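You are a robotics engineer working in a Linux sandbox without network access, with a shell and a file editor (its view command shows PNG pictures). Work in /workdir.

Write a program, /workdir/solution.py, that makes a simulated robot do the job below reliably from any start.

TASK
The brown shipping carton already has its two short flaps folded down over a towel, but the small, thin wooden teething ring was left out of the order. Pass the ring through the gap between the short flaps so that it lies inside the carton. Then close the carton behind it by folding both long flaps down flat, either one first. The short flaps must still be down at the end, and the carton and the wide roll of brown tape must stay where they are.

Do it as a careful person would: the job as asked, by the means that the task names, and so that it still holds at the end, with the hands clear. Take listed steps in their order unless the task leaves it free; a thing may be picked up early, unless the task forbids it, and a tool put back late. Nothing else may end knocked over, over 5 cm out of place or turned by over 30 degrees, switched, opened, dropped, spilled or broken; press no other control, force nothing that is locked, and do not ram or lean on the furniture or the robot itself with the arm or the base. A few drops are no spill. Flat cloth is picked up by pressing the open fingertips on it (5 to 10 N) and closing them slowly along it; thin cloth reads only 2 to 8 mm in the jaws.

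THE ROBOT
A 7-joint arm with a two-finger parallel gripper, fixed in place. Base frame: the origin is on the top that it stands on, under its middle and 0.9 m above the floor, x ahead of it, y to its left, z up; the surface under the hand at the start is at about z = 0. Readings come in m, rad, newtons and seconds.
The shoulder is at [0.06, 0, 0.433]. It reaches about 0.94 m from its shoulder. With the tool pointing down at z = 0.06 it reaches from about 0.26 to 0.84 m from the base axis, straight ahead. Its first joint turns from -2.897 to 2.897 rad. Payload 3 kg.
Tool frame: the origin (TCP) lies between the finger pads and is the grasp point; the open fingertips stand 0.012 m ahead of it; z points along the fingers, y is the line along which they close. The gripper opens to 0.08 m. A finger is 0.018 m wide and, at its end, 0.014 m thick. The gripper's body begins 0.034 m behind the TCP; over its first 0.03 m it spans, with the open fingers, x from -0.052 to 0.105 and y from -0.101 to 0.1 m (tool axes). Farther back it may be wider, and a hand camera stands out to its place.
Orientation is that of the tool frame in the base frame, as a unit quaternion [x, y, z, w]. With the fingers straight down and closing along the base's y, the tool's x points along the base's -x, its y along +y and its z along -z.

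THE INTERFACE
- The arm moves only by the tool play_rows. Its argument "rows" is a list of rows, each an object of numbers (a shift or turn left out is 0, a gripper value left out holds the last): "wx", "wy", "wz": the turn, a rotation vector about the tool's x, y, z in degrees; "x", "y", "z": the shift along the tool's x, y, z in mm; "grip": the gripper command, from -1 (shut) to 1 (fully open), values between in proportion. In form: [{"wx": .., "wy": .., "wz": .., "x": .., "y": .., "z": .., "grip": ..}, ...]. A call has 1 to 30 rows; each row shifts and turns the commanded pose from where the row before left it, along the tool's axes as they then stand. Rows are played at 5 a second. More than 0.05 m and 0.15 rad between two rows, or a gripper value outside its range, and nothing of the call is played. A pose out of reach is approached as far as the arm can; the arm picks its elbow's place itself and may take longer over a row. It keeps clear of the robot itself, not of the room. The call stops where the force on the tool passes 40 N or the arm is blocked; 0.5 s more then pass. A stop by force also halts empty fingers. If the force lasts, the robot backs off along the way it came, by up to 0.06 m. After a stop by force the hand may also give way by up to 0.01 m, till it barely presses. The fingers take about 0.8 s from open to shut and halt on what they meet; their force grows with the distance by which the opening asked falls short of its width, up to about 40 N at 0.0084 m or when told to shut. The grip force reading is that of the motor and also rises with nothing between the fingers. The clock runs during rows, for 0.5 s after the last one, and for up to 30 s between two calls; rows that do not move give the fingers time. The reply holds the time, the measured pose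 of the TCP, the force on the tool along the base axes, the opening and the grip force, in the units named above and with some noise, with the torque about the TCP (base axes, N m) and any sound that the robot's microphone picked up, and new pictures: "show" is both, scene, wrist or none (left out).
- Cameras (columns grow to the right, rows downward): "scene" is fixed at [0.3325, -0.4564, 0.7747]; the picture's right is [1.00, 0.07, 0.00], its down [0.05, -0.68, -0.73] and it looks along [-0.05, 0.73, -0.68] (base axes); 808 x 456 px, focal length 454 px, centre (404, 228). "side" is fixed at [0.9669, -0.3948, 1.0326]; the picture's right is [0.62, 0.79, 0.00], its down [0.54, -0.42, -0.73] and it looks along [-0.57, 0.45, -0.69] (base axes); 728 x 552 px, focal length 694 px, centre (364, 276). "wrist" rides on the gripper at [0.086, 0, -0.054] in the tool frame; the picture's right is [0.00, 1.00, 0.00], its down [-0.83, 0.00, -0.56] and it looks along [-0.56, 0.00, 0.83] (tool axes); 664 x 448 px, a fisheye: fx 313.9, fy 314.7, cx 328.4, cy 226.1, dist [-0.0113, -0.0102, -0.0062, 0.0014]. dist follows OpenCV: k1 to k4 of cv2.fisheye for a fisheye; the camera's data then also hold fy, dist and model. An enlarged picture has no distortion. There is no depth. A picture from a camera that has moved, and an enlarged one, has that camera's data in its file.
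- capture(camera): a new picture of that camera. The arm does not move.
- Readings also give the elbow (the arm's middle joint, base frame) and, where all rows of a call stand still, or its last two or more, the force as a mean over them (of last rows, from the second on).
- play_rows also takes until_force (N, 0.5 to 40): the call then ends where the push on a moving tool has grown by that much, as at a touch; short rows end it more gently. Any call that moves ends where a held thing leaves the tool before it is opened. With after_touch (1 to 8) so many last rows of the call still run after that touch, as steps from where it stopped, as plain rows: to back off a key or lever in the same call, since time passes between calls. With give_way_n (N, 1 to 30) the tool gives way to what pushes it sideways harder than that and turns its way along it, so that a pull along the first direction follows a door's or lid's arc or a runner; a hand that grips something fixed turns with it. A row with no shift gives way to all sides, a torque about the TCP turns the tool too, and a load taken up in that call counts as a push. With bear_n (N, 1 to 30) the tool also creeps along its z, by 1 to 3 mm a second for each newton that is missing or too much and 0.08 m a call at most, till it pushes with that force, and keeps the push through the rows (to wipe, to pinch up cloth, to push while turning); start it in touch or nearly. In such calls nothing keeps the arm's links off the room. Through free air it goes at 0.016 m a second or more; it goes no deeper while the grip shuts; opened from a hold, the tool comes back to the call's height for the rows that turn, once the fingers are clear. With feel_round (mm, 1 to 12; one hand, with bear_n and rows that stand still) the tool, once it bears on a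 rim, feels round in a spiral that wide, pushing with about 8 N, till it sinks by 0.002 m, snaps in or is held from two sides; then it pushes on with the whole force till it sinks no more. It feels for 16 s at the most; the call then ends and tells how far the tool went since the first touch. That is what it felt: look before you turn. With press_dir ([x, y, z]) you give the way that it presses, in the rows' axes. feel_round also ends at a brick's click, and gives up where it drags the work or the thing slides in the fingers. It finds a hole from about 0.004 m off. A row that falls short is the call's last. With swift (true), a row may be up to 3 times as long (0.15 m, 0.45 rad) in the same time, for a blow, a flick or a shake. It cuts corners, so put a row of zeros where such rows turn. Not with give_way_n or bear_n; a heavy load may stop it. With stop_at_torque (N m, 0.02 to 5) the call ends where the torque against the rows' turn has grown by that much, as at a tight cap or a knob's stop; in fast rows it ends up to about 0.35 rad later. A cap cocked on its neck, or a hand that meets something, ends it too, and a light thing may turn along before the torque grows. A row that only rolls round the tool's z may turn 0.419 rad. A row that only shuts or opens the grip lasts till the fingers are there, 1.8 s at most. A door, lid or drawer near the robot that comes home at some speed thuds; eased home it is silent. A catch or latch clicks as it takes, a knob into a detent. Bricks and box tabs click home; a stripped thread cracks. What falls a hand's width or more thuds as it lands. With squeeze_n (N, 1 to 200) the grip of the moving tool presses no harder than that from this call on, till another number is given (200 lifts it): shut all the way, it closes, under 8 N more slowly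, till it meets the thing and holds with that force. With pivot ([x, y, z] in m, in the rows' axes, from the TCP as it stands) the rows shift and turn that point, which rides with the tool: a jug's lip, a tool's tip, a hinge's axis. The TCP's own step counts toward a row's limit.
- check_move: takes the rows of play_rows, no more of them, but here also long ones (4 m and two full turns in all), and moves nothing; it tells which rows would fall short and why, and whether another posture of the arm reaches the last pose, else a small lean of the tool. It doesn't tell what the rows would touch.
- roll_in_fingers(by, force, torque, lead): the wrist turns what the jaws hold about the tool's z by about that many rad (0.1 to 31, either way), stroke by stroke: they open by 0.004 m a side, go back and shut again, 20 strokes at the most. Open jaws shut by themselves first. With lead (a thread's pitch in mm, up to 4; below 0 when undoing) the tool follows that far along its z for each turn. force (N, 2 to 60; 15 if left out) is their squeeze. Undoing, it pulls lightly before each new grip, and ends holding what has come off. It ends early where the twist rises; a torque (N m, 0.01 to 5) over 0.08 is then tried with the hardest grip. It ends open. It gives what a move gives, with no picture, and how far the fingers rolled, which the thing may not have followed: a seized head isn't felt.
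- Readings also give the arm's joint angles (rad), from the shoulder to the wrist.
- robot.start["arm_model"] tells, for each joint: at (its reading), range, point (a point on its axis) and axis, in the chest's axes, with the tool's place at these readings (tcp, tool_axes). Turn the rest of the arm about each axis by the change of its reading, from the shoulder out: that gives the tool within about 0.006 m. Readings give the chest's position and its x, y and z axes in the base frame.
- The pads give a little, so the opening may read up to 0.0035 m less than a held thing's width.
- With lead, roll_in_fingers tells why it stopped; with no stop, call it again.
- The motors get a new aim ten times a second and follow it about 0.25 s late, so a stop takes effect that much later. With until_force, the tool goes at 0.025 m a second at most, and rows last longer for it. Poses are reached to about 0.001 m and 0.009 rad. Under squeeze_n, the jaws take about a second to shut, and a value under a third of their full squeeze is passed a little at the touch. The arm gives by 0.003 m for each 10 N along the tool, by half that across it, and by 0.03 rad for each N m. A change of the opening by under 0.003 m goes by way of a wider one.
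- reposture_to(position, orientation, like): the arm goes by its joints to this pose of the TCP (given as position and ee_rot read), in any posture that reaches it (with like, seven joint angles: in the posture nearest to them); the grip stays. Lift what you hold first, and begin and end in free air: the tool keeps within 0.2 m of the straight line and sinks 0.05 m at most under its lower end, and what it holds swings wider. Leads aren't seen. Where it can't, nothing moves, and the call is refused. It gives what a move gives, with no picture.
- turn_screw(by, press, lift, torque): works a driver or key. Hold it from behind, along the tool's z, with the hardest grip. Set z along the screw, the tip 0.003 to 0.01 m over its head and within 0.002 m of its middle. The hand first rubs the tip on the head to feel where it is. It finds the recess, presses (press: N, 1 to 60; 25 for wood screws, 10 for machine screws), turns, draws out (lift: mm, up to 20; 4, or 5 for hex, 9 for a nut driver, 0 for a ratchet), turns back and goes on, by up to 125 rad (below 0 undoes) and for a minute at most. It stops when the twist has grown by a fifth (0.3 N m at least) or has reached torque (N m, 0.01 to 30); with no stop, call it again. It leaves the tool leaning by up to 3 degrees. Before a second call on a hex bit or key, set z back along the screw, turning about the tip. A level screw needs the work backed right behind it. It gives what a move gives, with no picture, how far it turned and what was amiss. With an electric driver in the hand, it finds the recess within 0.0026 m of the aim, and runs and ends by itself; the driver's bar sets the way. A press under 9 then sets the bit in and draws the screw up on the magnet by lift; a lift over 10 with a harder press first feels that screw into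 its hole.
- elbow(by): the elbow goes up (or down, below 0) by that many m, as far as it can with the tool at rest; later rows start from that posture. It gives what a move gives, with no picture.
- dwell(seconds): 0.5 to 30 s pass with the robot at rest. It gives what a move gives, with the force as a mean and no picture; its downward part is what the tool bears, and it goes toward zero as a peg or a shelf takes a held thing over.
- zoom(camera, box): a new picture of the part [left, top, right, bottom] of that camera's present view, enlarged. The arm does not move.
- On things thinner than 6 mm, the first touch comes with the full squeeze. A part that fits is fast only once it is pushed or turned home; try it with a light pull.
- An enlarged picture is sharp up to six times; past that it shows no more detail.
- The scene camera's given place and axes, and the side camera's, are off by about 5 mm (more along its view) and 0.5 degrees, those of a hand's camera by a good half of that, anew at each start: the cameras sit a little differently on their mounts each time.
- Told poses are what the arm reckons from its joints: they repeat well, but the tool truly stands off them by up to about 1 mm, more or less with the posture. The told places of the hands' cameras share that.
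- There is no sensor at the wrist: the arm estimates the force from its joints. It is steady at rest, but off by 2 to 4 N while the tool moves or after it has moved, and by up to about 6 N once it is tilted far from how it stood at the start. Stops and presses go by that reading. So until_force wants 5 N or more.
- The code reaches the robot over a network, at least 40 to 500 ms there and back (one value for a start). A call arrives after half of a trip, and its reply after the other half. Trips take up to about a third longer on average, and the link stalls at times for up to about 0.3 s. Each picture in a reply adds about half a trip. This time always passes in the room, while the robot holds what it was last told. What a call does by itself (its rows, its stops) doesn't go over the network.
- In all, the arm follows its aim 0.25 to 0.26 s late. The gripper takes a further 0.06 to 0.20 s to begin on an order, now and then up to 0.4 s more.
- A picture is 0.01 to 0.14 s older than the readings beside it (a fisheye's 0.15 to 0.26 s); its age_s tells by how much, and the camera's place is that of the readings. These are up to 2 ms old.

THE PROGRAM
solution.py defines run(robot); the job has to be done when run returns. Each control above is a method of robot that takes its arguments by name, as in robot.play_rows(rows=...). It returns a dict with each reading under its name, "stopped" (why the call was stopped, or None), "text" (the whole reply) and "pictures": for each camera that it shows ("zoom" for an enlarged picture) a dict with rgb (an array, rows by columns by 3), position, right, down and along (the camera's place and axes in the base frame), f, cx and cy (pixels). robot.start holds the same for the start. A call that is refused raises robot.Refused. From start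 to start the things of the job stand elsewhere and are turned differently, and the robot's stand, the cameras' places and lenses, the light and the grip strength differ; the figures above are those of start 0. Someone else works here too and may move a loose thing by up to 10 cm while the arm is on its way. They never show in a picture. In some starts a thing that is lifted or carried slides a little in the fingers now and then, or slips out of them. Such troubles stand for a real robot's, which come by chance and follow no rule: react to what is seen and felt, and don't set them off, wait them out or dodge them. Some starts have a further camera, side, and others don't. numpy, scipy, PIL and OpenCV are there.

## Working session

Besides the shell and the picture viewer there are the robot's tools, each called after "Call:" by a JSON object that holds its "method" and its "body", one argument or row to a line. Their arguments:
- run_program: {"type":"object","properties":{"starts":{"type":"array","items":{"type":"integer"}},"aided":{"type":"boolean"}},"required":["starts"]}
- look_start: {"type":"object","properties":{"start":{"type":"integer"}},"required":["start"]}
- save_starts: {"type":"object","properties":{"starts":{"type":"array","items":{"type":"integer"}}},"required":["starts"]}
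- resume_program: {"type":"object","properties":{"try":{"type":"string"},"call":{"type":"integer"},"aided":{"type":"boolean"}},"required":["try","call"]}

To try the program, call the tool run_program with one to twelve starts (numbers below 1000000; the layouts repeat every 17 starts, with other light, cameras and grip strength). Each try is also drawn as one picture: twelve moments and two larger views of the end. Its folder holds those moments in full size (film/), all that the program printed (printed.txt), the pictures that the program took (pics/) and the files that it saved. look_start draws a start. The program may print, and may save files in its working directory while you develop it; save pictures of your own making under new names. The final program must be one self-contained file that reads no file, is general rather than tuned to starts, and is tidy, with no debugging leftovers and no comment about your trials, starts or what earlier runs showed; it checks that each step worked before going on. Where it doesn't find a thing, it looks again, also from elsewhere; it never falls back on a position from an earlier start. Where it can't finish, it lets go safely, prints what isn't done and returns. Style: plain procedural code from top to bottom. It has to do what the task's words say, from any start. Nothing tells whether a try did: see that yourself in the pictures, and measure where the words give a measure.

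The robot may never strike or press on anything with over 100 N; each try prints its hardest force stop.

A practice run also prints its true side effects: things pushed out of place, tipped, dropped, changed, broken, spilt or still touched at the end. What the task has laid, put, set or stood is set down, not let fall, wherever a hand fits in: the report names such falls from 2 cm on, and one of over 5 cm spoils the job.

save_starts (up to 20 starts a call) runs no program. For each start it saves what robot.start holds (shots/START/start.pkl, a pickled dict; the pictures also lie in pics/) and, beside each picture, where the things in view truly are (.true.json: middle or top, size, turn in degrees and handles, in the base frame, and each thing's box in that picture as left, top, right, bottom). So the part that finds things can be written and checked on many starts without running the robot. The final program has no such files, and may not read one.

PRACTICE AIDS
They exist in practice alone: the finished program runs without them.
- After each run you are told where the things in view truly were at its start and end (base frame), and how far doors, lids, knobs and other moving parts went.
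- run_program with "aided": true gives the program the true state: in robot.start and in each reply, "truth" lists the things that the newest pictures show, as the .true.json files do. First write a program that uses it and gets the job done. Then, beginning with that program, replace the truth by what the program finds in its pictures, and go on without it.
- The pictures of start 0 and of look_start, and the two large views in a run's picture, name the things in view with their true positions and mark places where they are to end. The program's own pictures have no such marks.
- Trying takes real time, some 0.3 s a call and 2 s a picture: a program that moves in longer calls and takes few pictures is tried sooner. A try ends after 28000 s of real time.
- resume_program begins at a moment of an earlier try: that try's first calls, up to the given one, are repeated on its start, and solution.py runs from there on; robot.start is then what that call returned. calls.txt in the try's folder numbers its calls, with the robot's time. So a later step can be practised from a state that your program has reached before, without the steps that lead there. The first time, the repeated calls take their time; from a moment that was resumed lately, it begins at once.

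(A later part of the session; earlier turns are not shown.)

View /tmp/m_scene0.png

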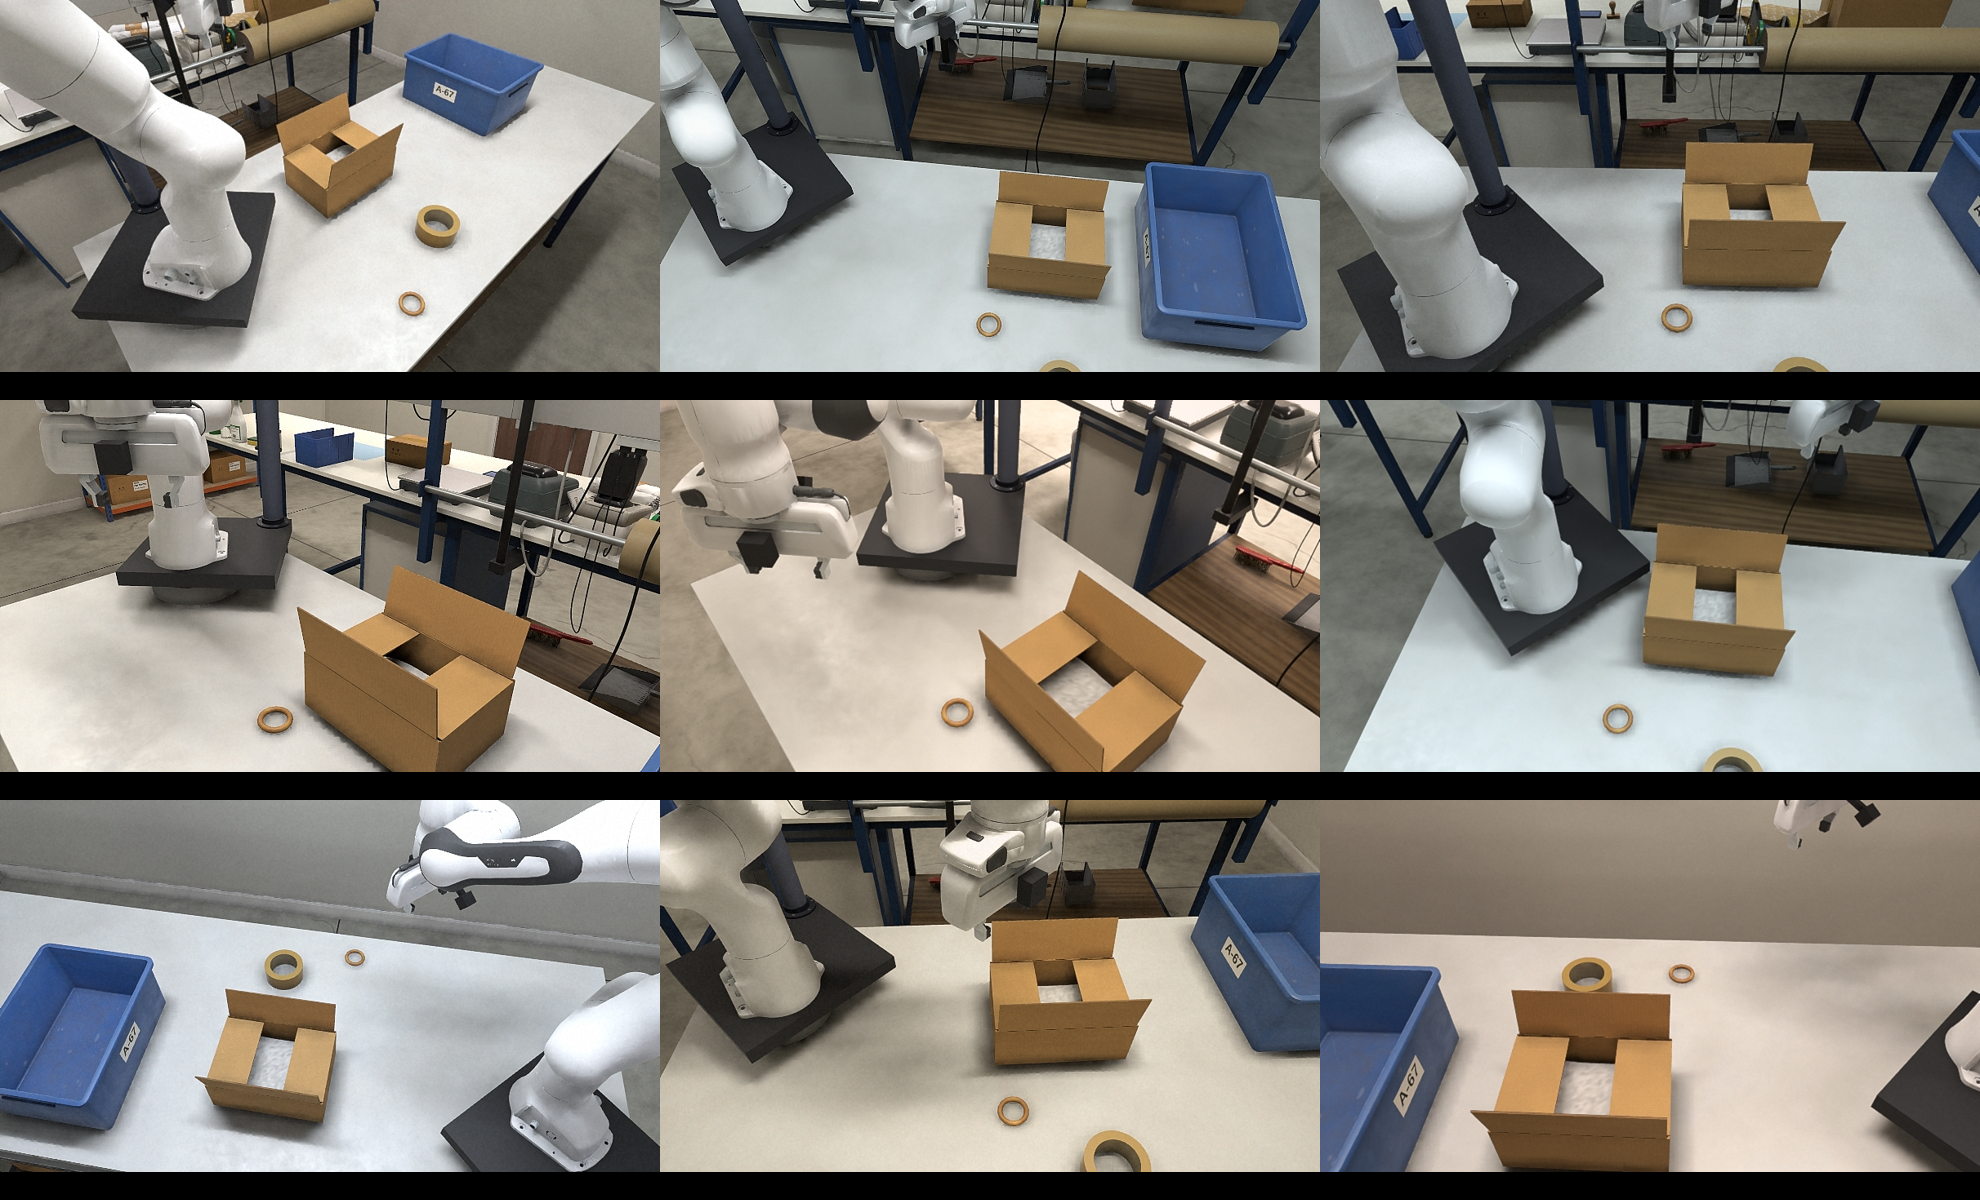

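View /tmp/m_scene1.png

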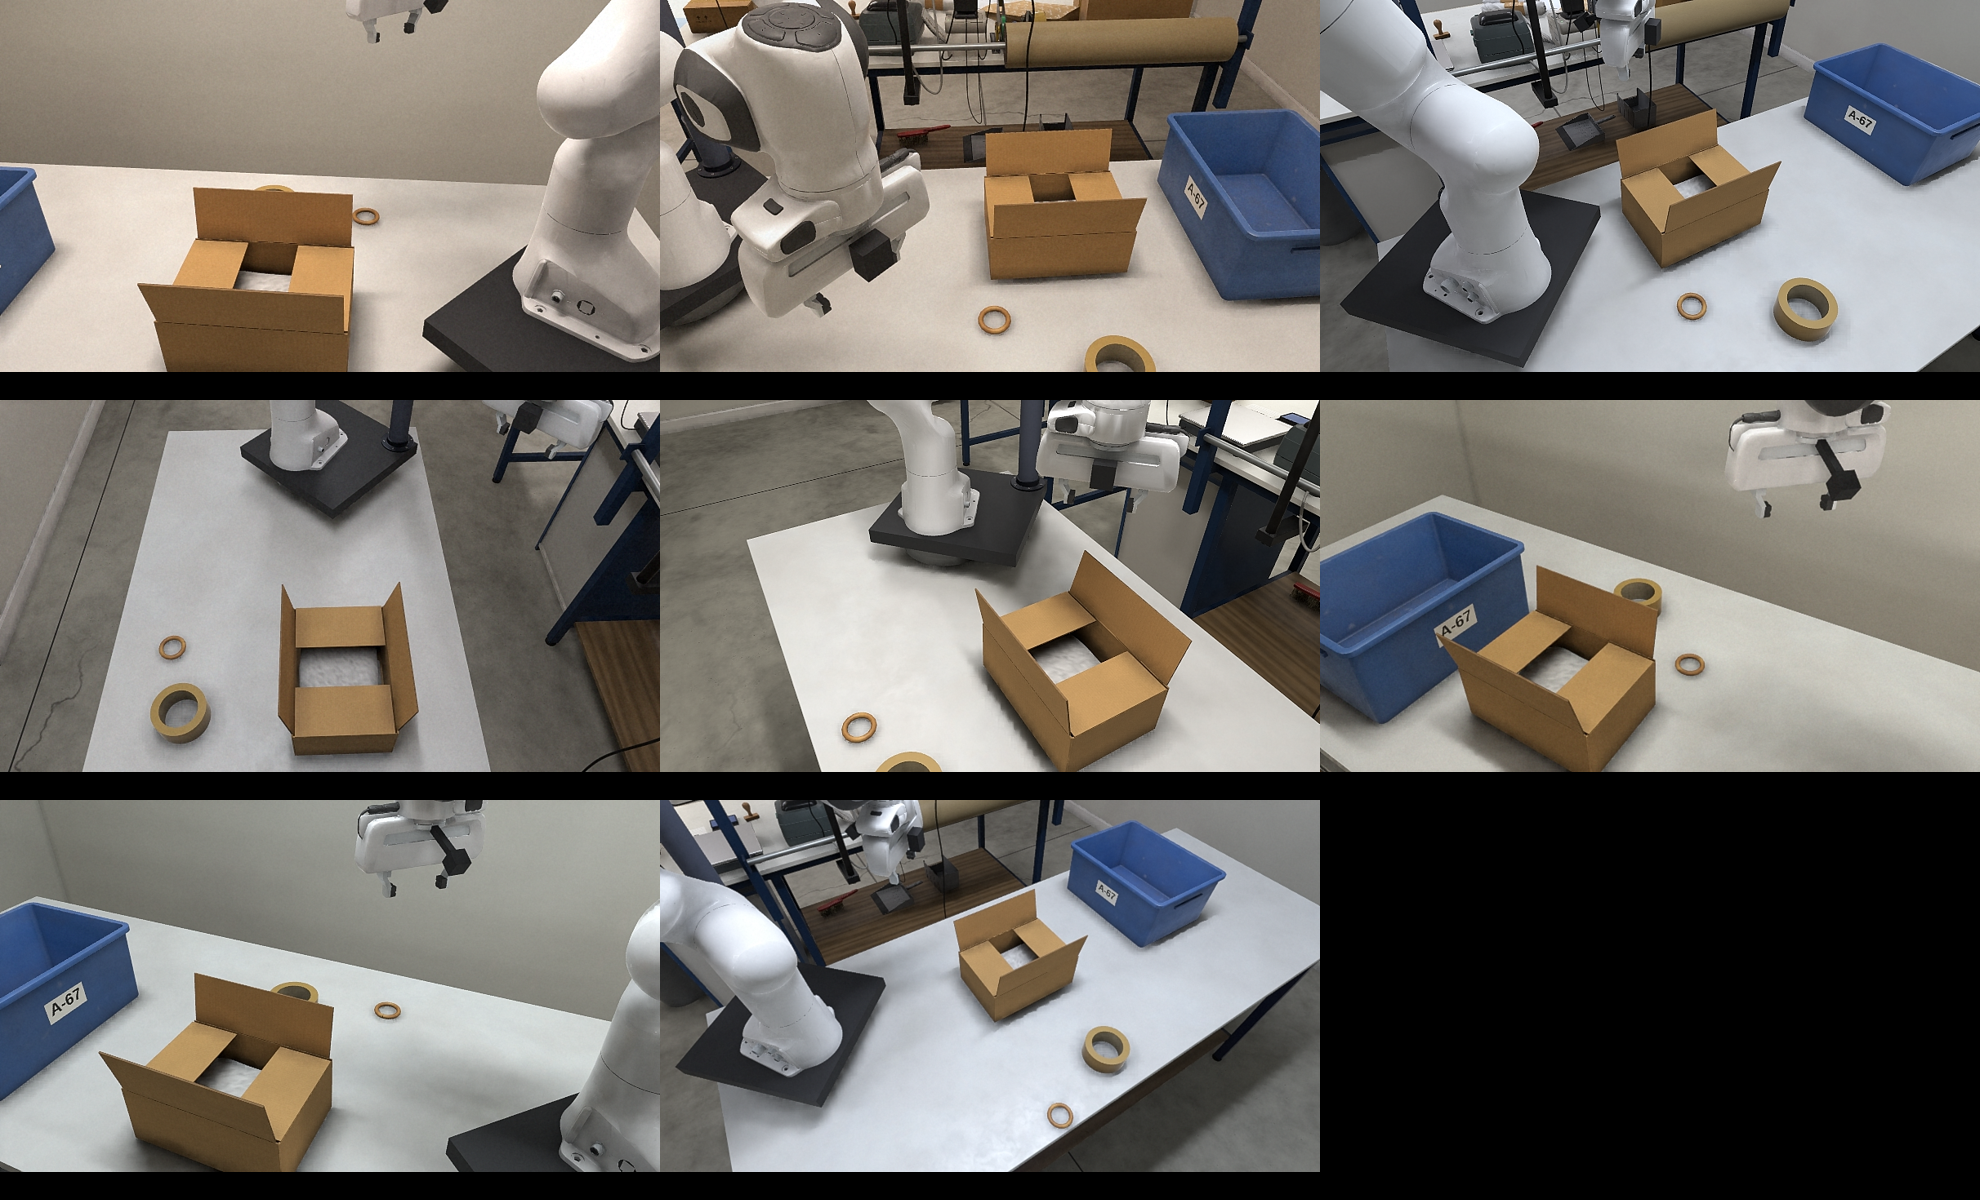

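```bash
cd /workdir; python3 -c "
from PIL import Image
a=Image.open('shots/3/pics/000_scene.png').crop((20,0,300,160)).resize((840,480),Image.LANCZOS)
b=Image.open('shots/14/pics/000_scene.png').crop((460,0,740,160)).resize((840,480),Image.LANCZOS)
c=Image.open('shots/13/pics/000_scene.png').crop((430,0,710,160)).resize((840,480),Image.LANCZOS)
d=Image.open('shots/10/pics/000_scene.png').crop((60,150,410,400)).resize((672,480),Image.LANCZOS)
o=Image.new('RGB',(1680,960));o.paste(a,(0,0));o.paste(b,(840,0));o.paste(c,(0,480));o.paste(d,(840,480));o.save('/tmp/g.png')"
```

```text
(no output)
```

View /tmp/g.png

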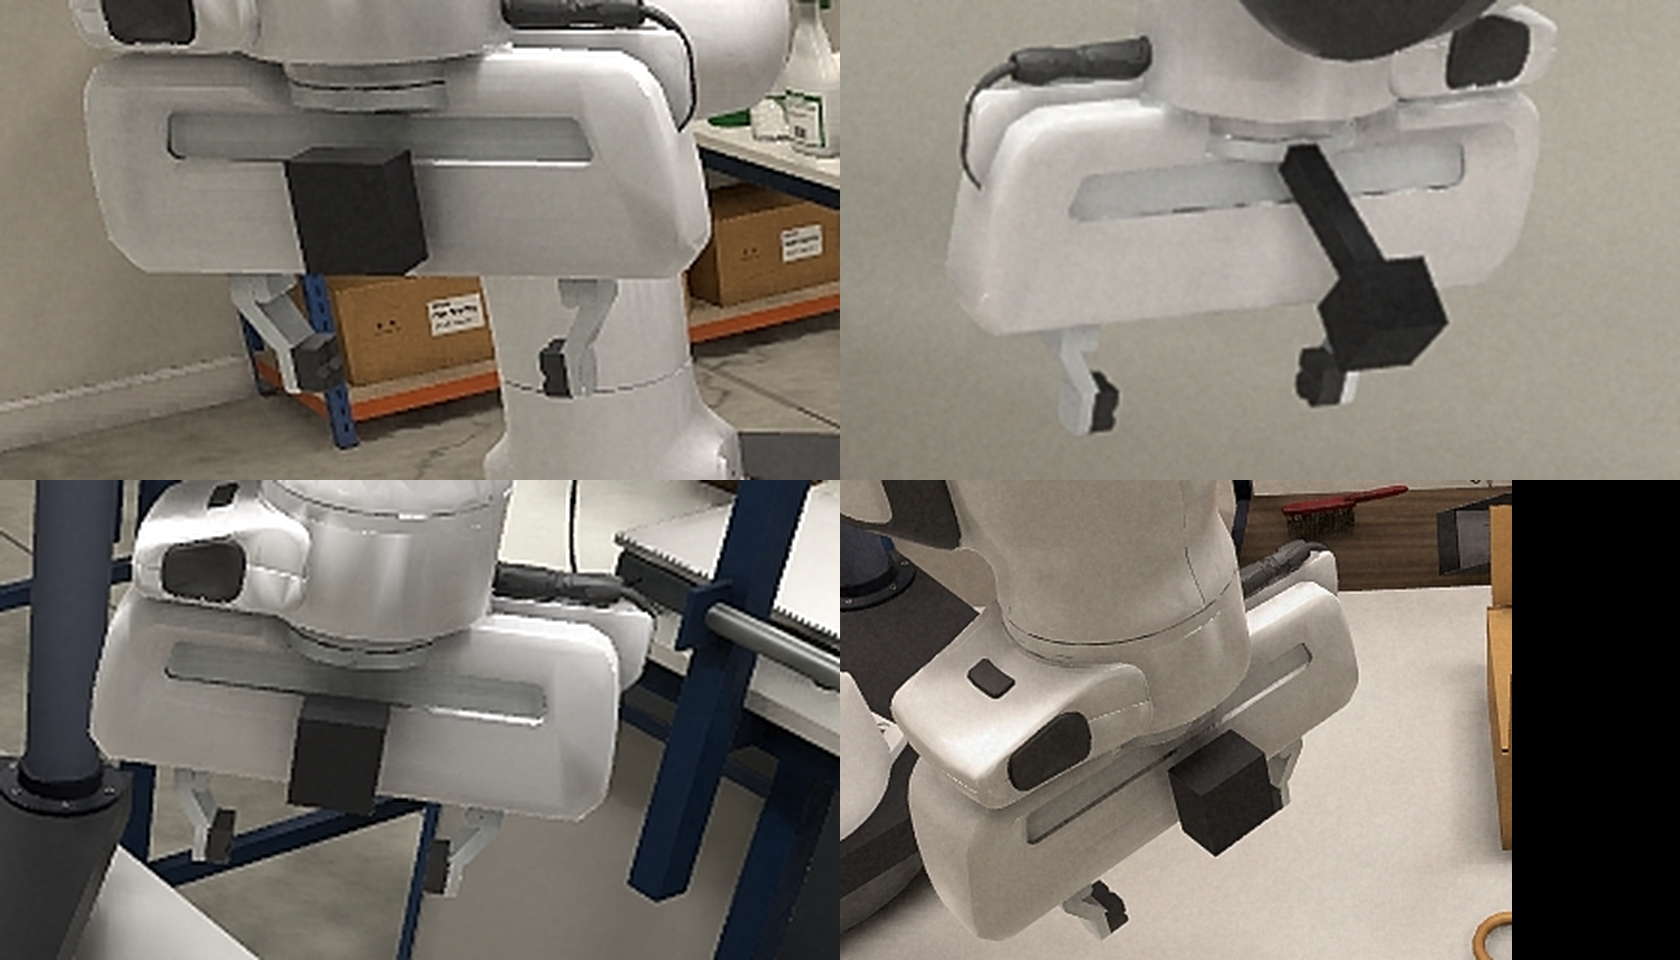

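View /tmp/m_wrist0.png

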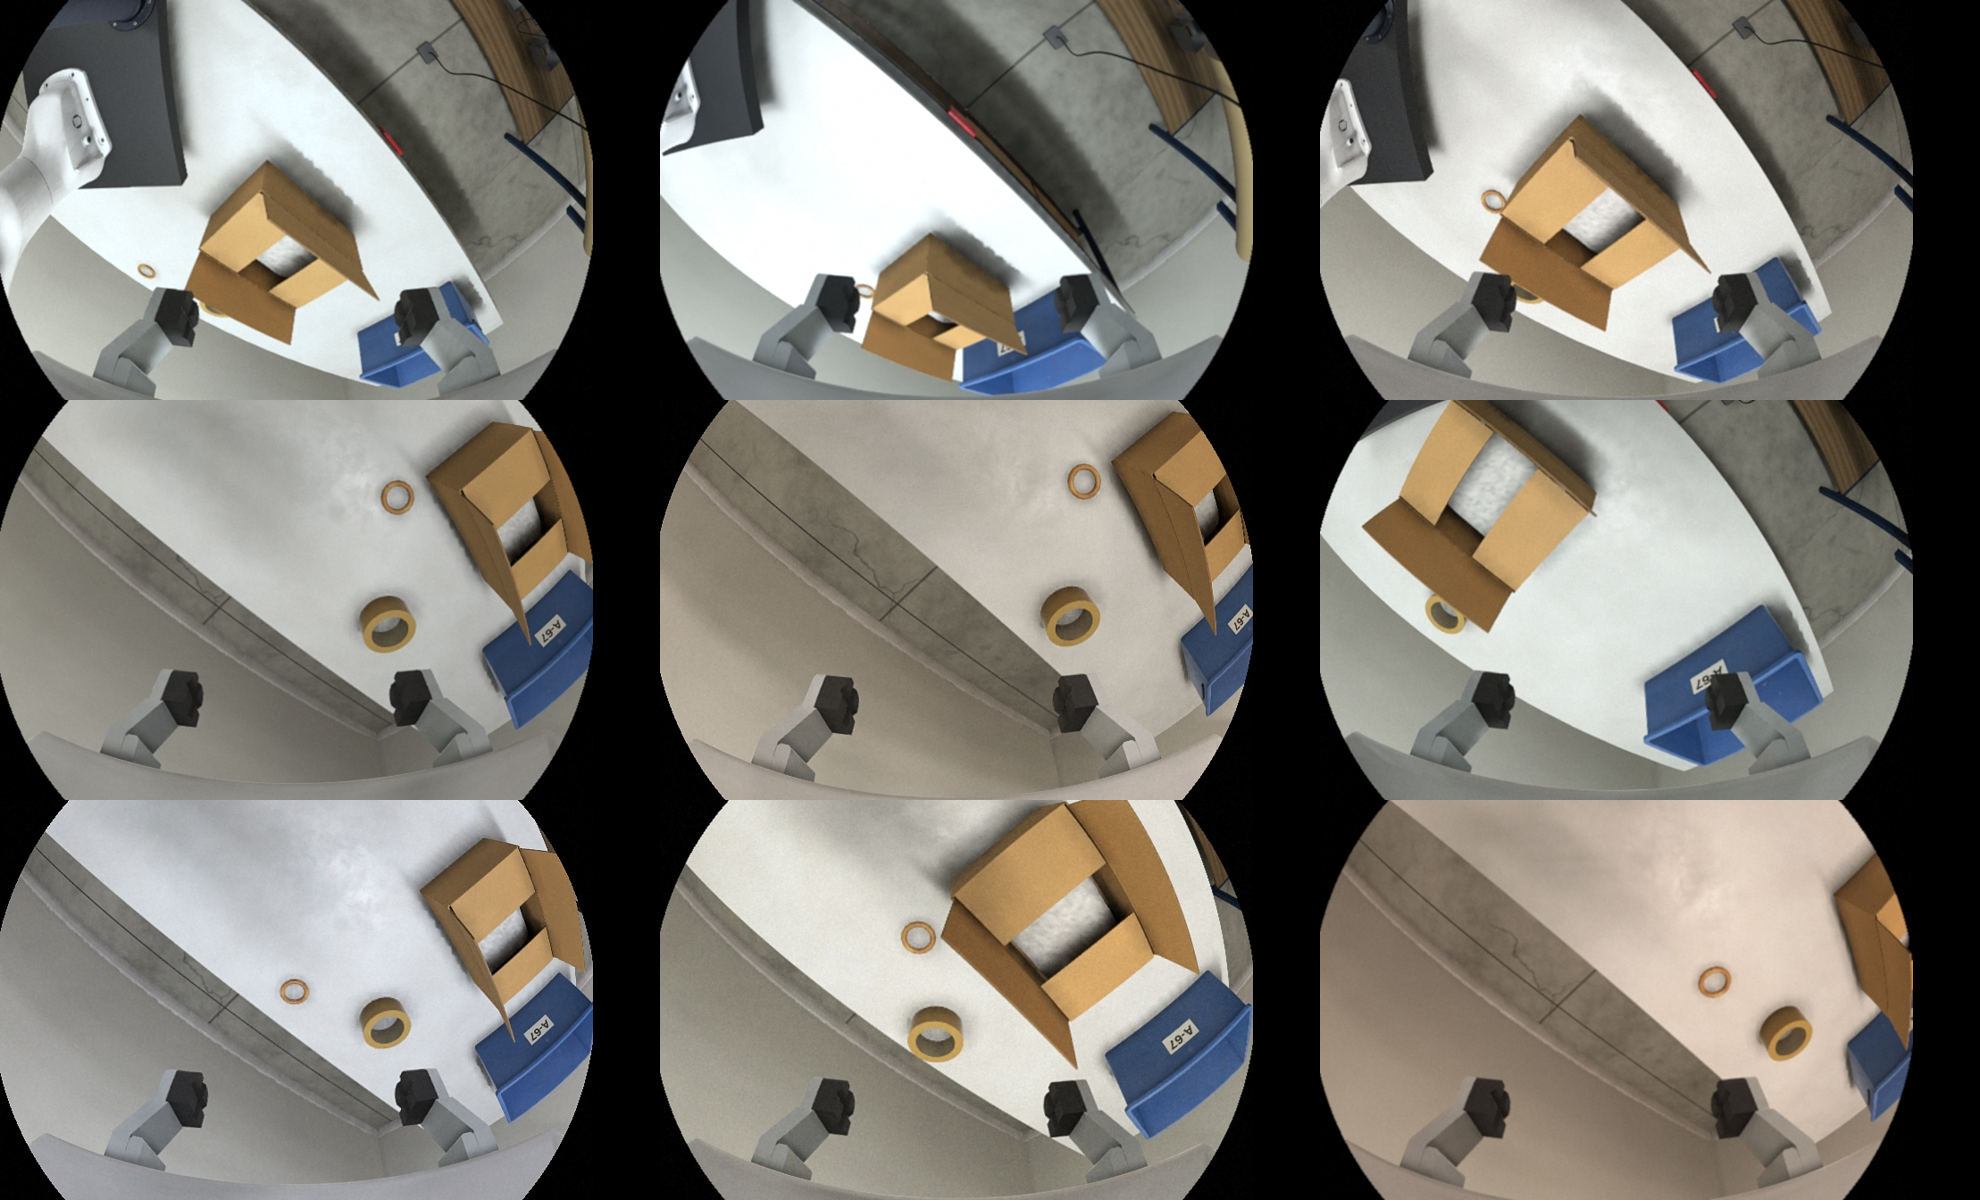

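```bash
mkdir -p /workdir/dev; cd /workdir; cat > dev/base.py <<'EOF'
import numpy as np, cv2, pickle
from scipy.spatial.transform import Rotation as Rot
np.set_printoptions(precision=4, suppress=True, linewidth=160)
S = {}
def down(yaw):
    "tool x at azimuth yaw"
    c, s = np.cos(yaw), np.sin(yaw)
    return np.array([[c, s, 0], [s, -c, 0], [0, 0, -1.0]])
def pose():
    r = S['r']
    return np.array(r['position']), Rot.from_quat(r['ee_rot']).as_matrix()
def rows_for(way, step=0.04, turn=0.13):
    p, R = pose(); rows = []
    for q, Q in way:
        q = np.array(q, float)
        w = Rot.from_matrix(R.T @ Q).as_rotvec()
        n = int(max(1, np.ceil(np.linalg.norm(q - p) / step), np.ceil(np.linalg.norm(w) / turn)))
        d = (q - p) / n
        for i in range(n):
            s = R.T @ d * 1000; a = np.degrees(w / n)
            rows.append(dict(x=s[0], y=s[1], z=s[2], wx=a[0], wy=a[1], wz=a[2]))
            R = R @ Rot.from_rotvec(w / n).as_matrix()
        p = q
    return [{k: float(v) for k, v in r.items()} for r in rows]
def play(robot, rows, tag='', **kw):
    for i in range(0, len(rows), 30):
        r = S['r'] = robot.play_rows(rows=rows[i:i+30], **kw)
        if r['stopped']: break
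    print(tag, 't', r['time_s'], 'p', r['position'], 'q', r['ee_rot'], 'F', r['force'], 'open', r['opening'], r['gripper_force'], 'stop', r['stopped'], 'j', r['joint angles'])
    return r
def go(robot, way, tag='', step=0.04, **kw):
    return play(robot, rows_for(way, step), tag, **kw)
def grip(robot, w, n=1, **kw):
    return play(robot, [dict(grip=w / 0.04 - 1)] * n, 'grip', **kw)
def truth(r):
    return {t['name']: t for t in r.get('truth', [])}
def flaps(r):
    return {k[16:]: (t['now']) for k, t in truth(r).items() if 'now' in t}
EOF
cat dev/base.py > solution.py; cat >> solution.py <<'EOF'
def run(robot):
    S['r'] = robot.start
    T = truth(robot.start)
    c = np.array(T['shipping carton']['centre']); c[2] = 0
    ring = np.array(T['wooden teething ring']['centre']); ring[2] = 0
    u = np.array([1, 1, 0]) / 2**.5; v = np.array([1, -1, 0]) / 2**.5; Z = np.array([0, 0, 1.])
    R = down(np.radians(-45))
    p, _ = pose()
    go(robot, [(c + 0.35*Z, down(np.radians(-130))), (c + 0.35*Z + 0.08*v, R)], 'over', show='both')
    print(S['r']['text'])
    r = robot.zoom(camera='wrist', box=[164, 60, 500, 290]); print({k: (x if k != 'rgb' else x.shape) for k, x in r['pictures']['zoom'].items()}); print(r['text'])
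    g = ring - R[:, 1] * 0.026
    go(robot, [(g + 0.3*Z, R), (g + 0.12*Z, R)], 'above ring', show='wrist')
    grip(robot, 0.03)
    go(robot, [(g + 0.04*Z, R)], 'near ring', show='wrist')
    r = robot.zoom(camera='wrist', box=[200, 180, 500, 400])
    go(robot, [(g + 0.005*Z, R)], 'touch', step=0.004, until_force=6, show='wrist')
    print(S['r']['text'])
    go(robot, [(g + 0.0135*Z, R)], 'up a bit')
    grip(robot, 0.0, show='wrist')
    r = robot.zoom(camera='wrist', box=[200, 180, 560, 420])
    go(robot, [(g + 0.26*Z, R)], 'lift', show='both')
    print(truth(S['r']).get('wooden teething ring'))
    t = c + 0.026*-v - R[:, 1]*0.019
    go(robot, [(t + 0.26*Z, R), (t + 0.15*Z, R)], 'above gap', show='both')
    print(truth(S['r']).get('wooden teething ring'), flaps(S['r']))
    go(robot, [(t + 0.105*Z, R)], 'in gap', step=0.005, until_force=6, show='both')
    print(truth(S['r']).get('wooden teething ring'), flaps(S['r']))
    t = t + R[:, 1]*0.012
    go(robot, [(t + 0.100*Z, R), (t + 0.07*Z, R)], 'down', step=0.003, until_force=6, show='both')
    print(truth(S['r']).get('wooden teething ring'), flaps(S['r']))
    robot.capture(camera='side')
    grip(robot, 0.028, show='both')
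    print(truth(S['r']).get('wooden teething ring'), flaps(S['r']))
    go(robot, [(t + 0.26*Z, R)], 'out', show='both')
    print(truth(S['r']).get('wooden teething ring'), flaps(S['r']))
    grip(robot, 0.0)
EOF
```

```text
(no output)
```

Call:
{"method": "run_program", "body": {
  "starts": [0],
  "aided": true
}}

```text
start 0: the program ran to its end; ended at 33 s after 18 calls; force stops 1, the hardest at 40 N; side effects: none; picture: runs/002_start0/film.png
truly, at the start (base frame, m): wooden teething ring middle [0.489, -0.025, 0.005], turned 3.0 degrees; shipping carton middle [0.311, 0.382, 0.057], turned -135.0 degrees; shipping carton front long flap middle [0.237, 0.456, 0.159], turned to 104.0 degrees (shut 0.0, open 165.0); shipping carton back long flap middle [0.383, 0.31, 0.16], turned to 100.0 degrees (shut 0.0, open 165.0); shipping carton second short flap middle [0.249, 0.319, 0.112], turned to -0.0 degrees (shut 0.0, open 165.0)
truly, at the end (base frame, m): wooden teething ring middle [0.283, 0.391, 0.065], turned 7.0 degrees; shipping carton middle [0.314, 0.385, 0.057], turned -135.0 degrees; shipping carton front long flap middle [0.24, 0.458, 0.159], turned to 104.1 degrees (shut 0.0, open 165.0); shipping carton back long flap middle [0.385, 0.313, 0.16], turned to 100.1 degrees (shut 0.0, open 165.0); shipping carton first short flap middle [0.376, 0.447, 0.112], turned to -0.0 degrees (shut 0.0, open 165.0); shipping carton second short flap middle [0.251, 0.322, 0.112], turned to -0.0 degrees (shut 0.0, open 165.0); folded hand towel middle [0.313, 0.384, 0.033], turned -135.0 degrees; parcel tape roll middle [0.573, 0.191, 0.024], turned -135.0 degrees
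truly, parts that move: shipping carton front long flap turns from 0 (shut) to 165 (open) degrees: 104 at the start, 104 to 104.1 on the way, 104.1 at the end; shipping carton back long flap turns from 0 (shut) to 165 (open) degrees: 100 at the start, 100 to 100.1 on the way, 100.1 at the end; shipping carton second short flap turns from 0 (shut) to 165 (open) degrees: -0 at the start, -0 to -0 on the way, -0 at the end; shipping carton first short flap turns from 0 (shut) to 165 (open) degrees: -0 at the start, -0 to -0 on the way, -0 at the end
63, 0.014], 'yaw': 4.0, 'tilt': 1, 'foot_top_z': [0.243, 0.258]}
above gap t 22.3 p [0.3059, 0.4141, 0.1487] q [0.924, -0.383, 0.0, 0.0] F [-0.8, -0.8, 0.5] open 0.0105 40.1 stop None j [1.134, 0.387, -0.084, 2.436, 0.103, 0.319, -1.396]
{'name': 'wooden teething ring', 'centre': [0.289, 0.396, 0.137], 'size': [0.063, 0.063, 0.014], 'yaw': 6.0, 'tilt': 5, 'foot_top_z': [0.126, 0.148]} {'front long flap': 104.0, 'back long flap': 100.0, 'first short flap': -0.0, 'second short flap': -0.0}
in gap t 24.9 p [0.3063, 0.4127, 0.1047] q [0.924, -0.383, 0.0, 0.0] F [-0.3, -1.8, 2.2] open 0.0105 39.9 stop None j [1.103, 0.515, -0.051, 2.403, 0.113, 0.227, -1.407]
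{'name': 'wooden teething ring', 'centre': [0.289, 0.395, 0.093], 'size': [0.063, 0.063, 0.014], 'yaw': 6.0, 'tilt': 5, 'foot_top_z': [0.082, 0.104]} {'front long flap': 104.0, 'back long flap': 100.0, 'first short flap': -0.0, 'second short flap': -0.0}
down t 28.4 p [0.2986, 0.4063, 0.0799] q [0.924, -0.383, 0.0, -0.001] F [0.1, -0.6, 2.7] open 0.0105 39.6 stop stopped in row 14: the force on the tool changed by as much as was asked; the commanded pose now lies on the row's line, as far along as the tool got j [1.093, 0.578, -0.031, 2.407, 0.112, 0.157, -1.4]
{'name': 'wooden teething ring', 'centre': [0.281, 0.389, 0.068], 'size': [0.063, 0.063, 0.014], 'yaw': 6.0, 'tilt': 5, 'foot_top_z': [0.057, 0.079]} {'front long flap': 104.0, 'back long flap': 100.0, 'first short flap': -0.0, 'second short flap': -0.0}
grip t 29.8 p [0.2974, 0.4053, 0.0797] q [0.924, -0.383, 0.0, -0.001] F [-0.1, -0.1, 0.6] open 0.0276 0.0 stop None j [1.093, 0.576, -0.031, 2.412, 0.112, 0.154, -1.398]
{'name': 'wooden teething ring', 'centre': [0.283, 0.391, 0.065], 'size': [0.063, 0.063, 0.014], 'yaw': 7.0, 'tilt': 0, 'foot_top_z': [0.058, 0.072]} {'front long flap': 104.1, 'back long flap': 100.1, 'first short flap': -0.0, 'second short flap': -0.0}
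out t 31.6 p [0.2979, 0.4058, 0.26] q [0.924, -0.383, 0.0, -0.001] F [-0.8, -0.4, 1.5] open 0.0276 0.0 stop None j [1.112, 0.065, -0.07, 2.498, 0.007, 0.578, -1.319]
{'name': 'wooden teething ring', 'centre': [0.283, 0.391, 0.065], 'size': [0.063, 0.063, 0.014], 'yaw': 7.0, 'tilt': 0, 'foot_top_z': [0.058, 0.072]} {'front long flap': 104.1, 'back long flap': 100.1, 'first short flap': -0.0, 'second short flap': -0.0}
grip t 33.0 p [0.2981, 0.4061, 0.2598] q [0.924, -0.384, 0.002, 0.004] F [-0.9, 0.0, 1.1] open 0.0 31.1 stop None j [1.112, 0.068, -0.07, 2.491, -0.002, 0.588, -1.311]
```

```bash
cd /workdir; cat runs/002_start0/printed.txt | head -70; ls runs/002_start0 runs/002_start0/pics; cat runs/002_start0/calls.txt | cut -c1-200
```

```text
over t 4.8 p [0.3674, 0.326, 0.35] q [0.924, -0.383, 0.0, 0.001] F [-0.3, -0.6, 1.5] open 0.08 0.0 stop None j [0.904, -0.185, -0.089, 2.506, -0.023, 0.822, -1.525]
time_s: 4.8
position: [0.3674, 0.326, 0.35]
ee_rot: [0.924, -0.383, 0.0, 0.001]
force: [-0.3, -0.6, 1.5]
torque: [0.14, 0.08, -0.17]
opening: 0.08
gripper_force: 0.0
joint angles: [0.904, -0.185, -0.089, 2.506, -0.023, 0.822, -1.525]
elbow: [0.0801, 0.013, 0.7591]
joints allow a turn about the tool's z of: [3.665, -2.094]
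chest position: [0.0, 0.0, 0.433]
chest axes: [[1.0, 0.0, 0.0], [0.0, 1.0, 0.0], [0.0, 0.0, 1.0]]
{'position': array([0.4274, 0.2645, 0.4044]), 'right': array([-0.7072, -0.7071,  0.0016]), 'down': array([-0.5834,  0.5848,  0.5635]), 'along': array([-0.3993,  0.3976, -0.8261]), 'f': 490.5, 'cx': 322.6, 'cy': 439.7, 'age_s': 0.179, 'rgb': (664, 664, 3)}
1.56 times; it has an f, cx and cy of its own
above ring t 8.8 p [0.5073, -0.0065, 0.1194] q [0.924, -0.383, -0.001, 0.002] F [0.2, -0.4, 2.1] open 0.08 0.0 stop None j [0.424, 0.461, -0.326, 2.492, 0.592, 0.253, -2.805]
grip t 10.3 p [0.5072, -0.0067, 0.1196] q [0.924, -0.383, 0.0, 0.002] F [0.4, -0.4, 2.2] open 0.0304 0.0 stop None j [0.422, 0.459, -0.326, 2.494, 0.592, 0.251, -2.805]
near ring t 11.3 p [0.5084, -0.0057, 0.0406] q [0.924, -0.383, -0.002, -0.003] F [0.0, 0.2, 1.6] open 0.0304 0.0 stop None j [0.229, 0.695, -0.106, 2.37, 0.747, 0.11, -2.955]
touch t 13.9 p [0.5067, -0.0074, 0.0129] q [0.924, -0.383, 0.002, 0.0] F [0.9, 0.2, 1.7] open 0.0304 0.1 stop stopped in row 9: the force on the tool passed its limit at 40 N (the readings are from after the stop); the commanded pose is now the measured one j [0.166, 0.778, -0.045, 2.328, 0.754, 0.044, -2.976]
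time_s: 13.9
position: [0.5067, -0.0074, 0.0129]
ee_rot: [0.924, -0.383, 0.002, 0.0]
force: [0.9, 0.2, 1.7]
torque: [0.0, 0.11, -0.11]
opening: 0.0304
gripper_force: 0.1
joint angles: [0.166, 0.778, -0.045, 2.328, 0.754, 0.044, -2.976]
elbow: [0.3371, 0.043, 0.6001]
joints allow a turn about the tool's z of: [5.411, -2.269]
chest position: [0.0, 0.0, 0.433]
chest axes: [[1.0, 0.0, 0.0], [0.0, 1.0, 0.0], [0.0, 0.0, 1.0]]
stops so far: 1, the hardest at 40 N
stopped in row 9: the force on the tool passed its limit at 40 N (the readings are from after the stop); the commanded pose is now the measured one
up a bit t 14.8 p [0.5078, -0.0068, 0.0129] q [0.924, -0.383, 0.002, -0.001] F [0.2, -1.5, 1.8] open 0.0304 0.2 stop None j [0.169, 0.778, -0.047, 2.325, 0.754, 0.045, -2.972]
grip t 16.0 p [0.5078, -0.0067, 0.014] q [0.924, -0.383, 0.003, 0.0] F [0.3, -1.8, 3.7] open 0.0109 40.1 stop None j [0.169, 0.775, -0.047, 2.328, 0.754, 0.045, -2.972]
lift t 18.5 p [0.5079, -0.0072, 0.2594] q [0.924, -0.383, -0.003, -0.001] F [-0.4, -0.5, 1.4] open 0.0109 40.1 stop None j [0.665, 0.017, -0.679, 2.566, 0.03, 0.567, -2.393]
{'name': 'wooden teething ring', 'centre': [0.49, -0.024, 0.25], 'size': [0.063, 0.063, 0.014], 'yaw': 4.0, 'tilt': 1, 'foot_top_z': [0.243, 0.258]}
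above gap t 22.3 p [0.3059, 0.4141, 0.1487] q [0.924, -0.383, 0.0, 0.0] F [-0.8, -0.8, 0.5] open 0.0105 40.1 stop None j [1.134, 0.387, -0.084, 2.436, 0.103, 0.319, -1.396]
{'name': 'wooden teething ring', 'centre': [0.289, 0.396, 0.137], 'size': [0.063, 0.063, 0.014], 'yaw': 6.0, 'tilt': 5, 'foot_top_z': [0.126, 0.148]} {'front long flap': 104.0, 'back long flap': 100.0, 'first short flap': -0.0, 'second short flap': -0.0}
in gap t 24.9 p [0.3063, 0.4127, 0.1047] q [0.924, -0.383, 0.0, 0.0] F [-0.3, -1.8, 2.2] open 0.0105 39.9 stop None j [1.103, 0.515, -0.051, 2.403, 0.113, 0.227, -1.407]
{'name': 'wooden teething ring', 'centre': [0.289, 0.395, 0.093], 'size': [0.063, 0.063, 0.014], 'yaw': 6.0, 'tilt': 5, 'foot_top_z': [0.082, 0.104]} {'front long flap': 104.0, 'back long flap': 100.0, 'first short flap': -0.0, 'second short flap': -0.0}
down t 28.4 p [0.2986, 0.4063, 0.0799] q [0.924, -0.383, 0.0, -0.001] F [0.1, -0.6, 2.7] open 0.0105 39.6 stop stopped in row 14: the force on the tool changed by as much as was asked; the commanded pose now lies on the row's line, as far along as the tool got j [1.093, 0.578, -0.031, 2.407, 0.112, 0.157, -1.4]
{'name': 'wooden teething ring', 'centre': [0.281, 0.389, 0.068], 'size': [0.063, 0.063, 0.014], 'yaw': 6.0, 'tilt': 5, 'foot_top_z': [0.057, 0.079]} {'front long flap': 104.0, 'back long flap': 100.0, 'first short flap': -0.0, 'second short flap': -0.0}
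grip t 29.8 p [0.2974, 0.4053, 0.0797] q [0.924, -0.383, 0.0, -0.001] F [-0.1, -0.1, 0.6] open 0.0276 0.0 stop None j [1.093, 0.576, -0.031, 2.412, 0.112, 0.154, -1.398]
{'name': 'wooden teething ring', 'centre': [0.283, 0.391, 0.065], 'size': [0.063, 0.063, 0.014], 'yaw': 7.0, 'tilt': 0, 'foot_top_z': [0.058, 0.072]} {'front long flap': 104.1, 'back long flap': 100.1, 'first short flap': -0.0, 'second short flap': -0.0}
out t 31.6 p [0.2979, 0.4058, 0.26] q [0.924, -0.383, 0.0, -0.001] F [-0.8, -0.4, 1.5] open 0.0276 0.0 stop None j [1.112, 0.065, -0.07, 2.498, 0.007, 0.578, -1.319]
{'name': 'wooden teething ring', 'centre': [0.283, 0.391, 0.065], 'size': [0.063, 0.063, 0.014], 'yaw': 7.0, 'tilt': 0, 'foot_top_z': [0.058, 0.072]} {'front long flap': 104.1, 'back long flap': 100.1, 'first short flap': -0.0, 'second short flap': -0.0}
grip t 33.0 p [0.2981, 0.4061, 0.2598] q [0.924, -0.384, 0.002, 0.004] F [-0.9, 0.0, 1.1] open 0.0 31.1 stop None j [1.112, 0.068, -0.07, 2.491, -0.002, 0.588, -1.311]
runs/002_start0:
calls.txt
film
film.png
pics
printed.txt
solution.py

runs/002_start0/pics:
000_scene.json
000_scene.png
000_side.json
000_side.png
000_wrist.json
000_wrist.png
001_scene.json
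001_scene.png
001_wrist.json
001_wrist.png
002_zoom.json
002_zoom.png
003_wrist.json
003_wrist.png
006_wrist.json
006_wrist.png
007_zoom.json
007_zoom.png
008_wrist.json
008_wrist.png
010_wrist.json
010_wrist.png
012_zoom.json
012_zoom.png
013_scene.json
013_scene.png
013_wrist.json
013_wrist.png
014_scene.json
014_scene.png
014_wrist.json
014_wrist.png
015_scene.json
015_scene.png
015_wrist.json
015_wrist.png
016_scene.json
016_scene.png
016_wrist.json
016_wrist.png
017_side.json
017_side.png
018_scene.json
018_scene.png
018_wrist.json
018_wrist.png
019_scene.json
019_scene.png
019_wrist.json
019_wrist.png
1 4.8 s play_rows
2 5.1 s zoom
3 8.8 s play_rows
4 10.3 s play_rows
5 11.3 s play_rows
6 11.5 s zoom
7 13.9 s play_rows
8 14.8 s play_rows
9 16.0 s play_rows
10 16.2 s zoom
11 18.5 s play_rows
12 22.3 s play_rows
13 24.9 s play_rows
14 28.4 s play_rows
15 28.7 s capture
16 29.8 s play_rows
17 31.6 s play_rows
18 33.0 s play_rows
```

View /workdir/runs/002_start0/film.png

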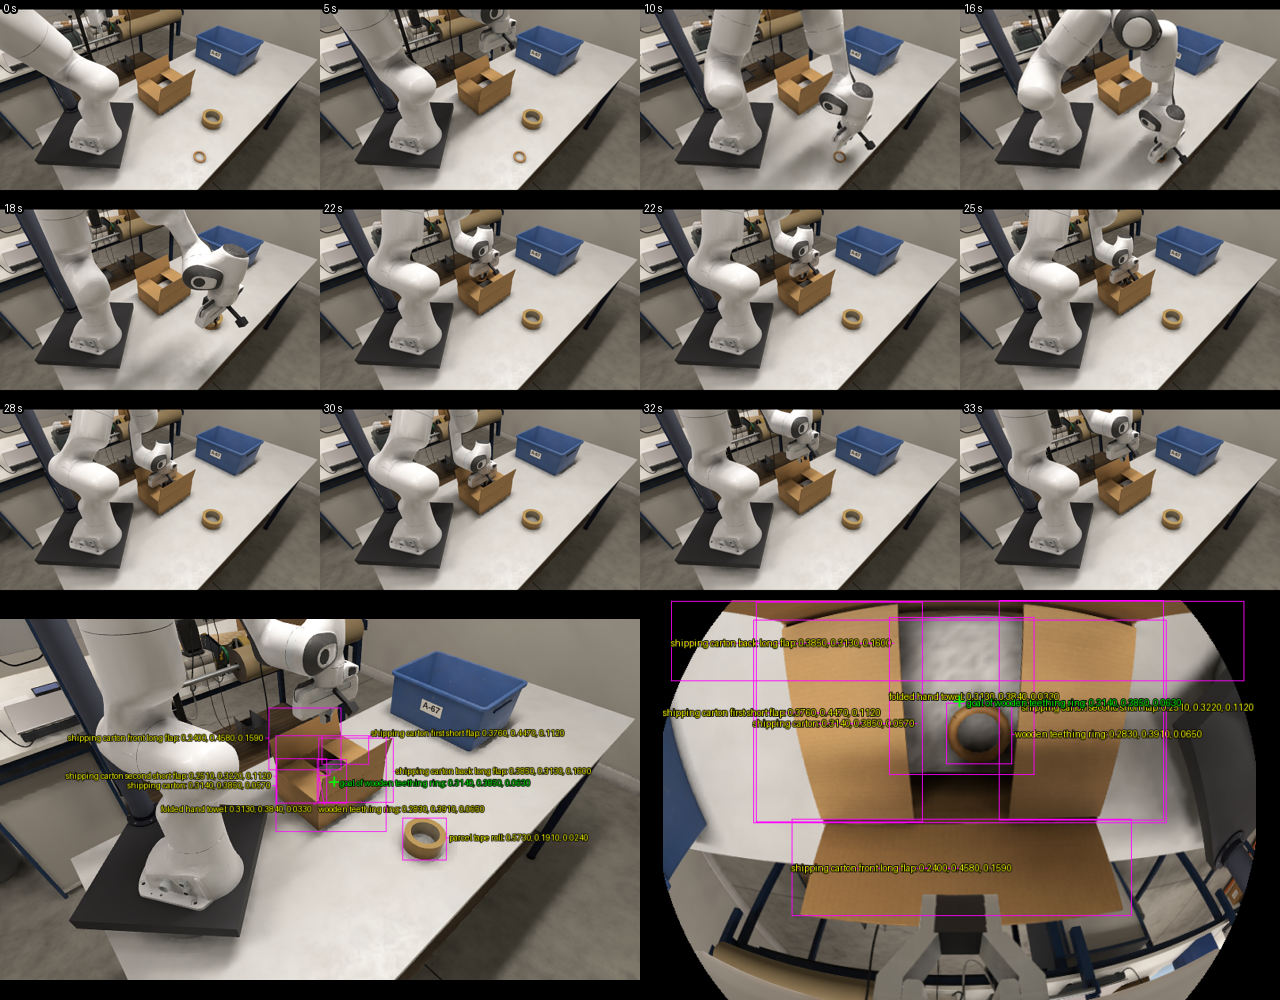

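```bash
cd /workdir; cat > dev/mont.py <<'EOF'
import sys
from PIL import Image, ImageDraw
out=sys.argv[1]; cols=int(sys.argv[2]); W=int(sys.argv[3]); fs=sys.argv[4:]
ims=[Image.open(f).convert('RGB') for f in fs]
H=int(W*0.68)
rows=(len(ims)+cols-1)//cols
o=Image.new('RGB',(W*cols,H*rows))
for i,(f,im) in enumerate(zip(fs,ims)):
    s=min(W/im.width,H/im.height); im=im.resize((int(im.width*s),int(im.height*s)),Image.LANCZOS)
    ImageDraw.Draw(im).text((3,3),f[-34:],fill=(255,0,0))
    o.paste(im,((i%cols)*W,(i//cols)*H))
o.save(out)
EOF
cd runs/002_start0/pics; python3 /workdir/dev/mont.py /tmp/a.png 3 664 001_wrist.png 002_zoom.png 003_wrist.png 006_wrist.png 007_zoom.png 012_zoom.png 013_wrist.png 014_wrist.png 016_wrist.png
```

```text
(no output)
```

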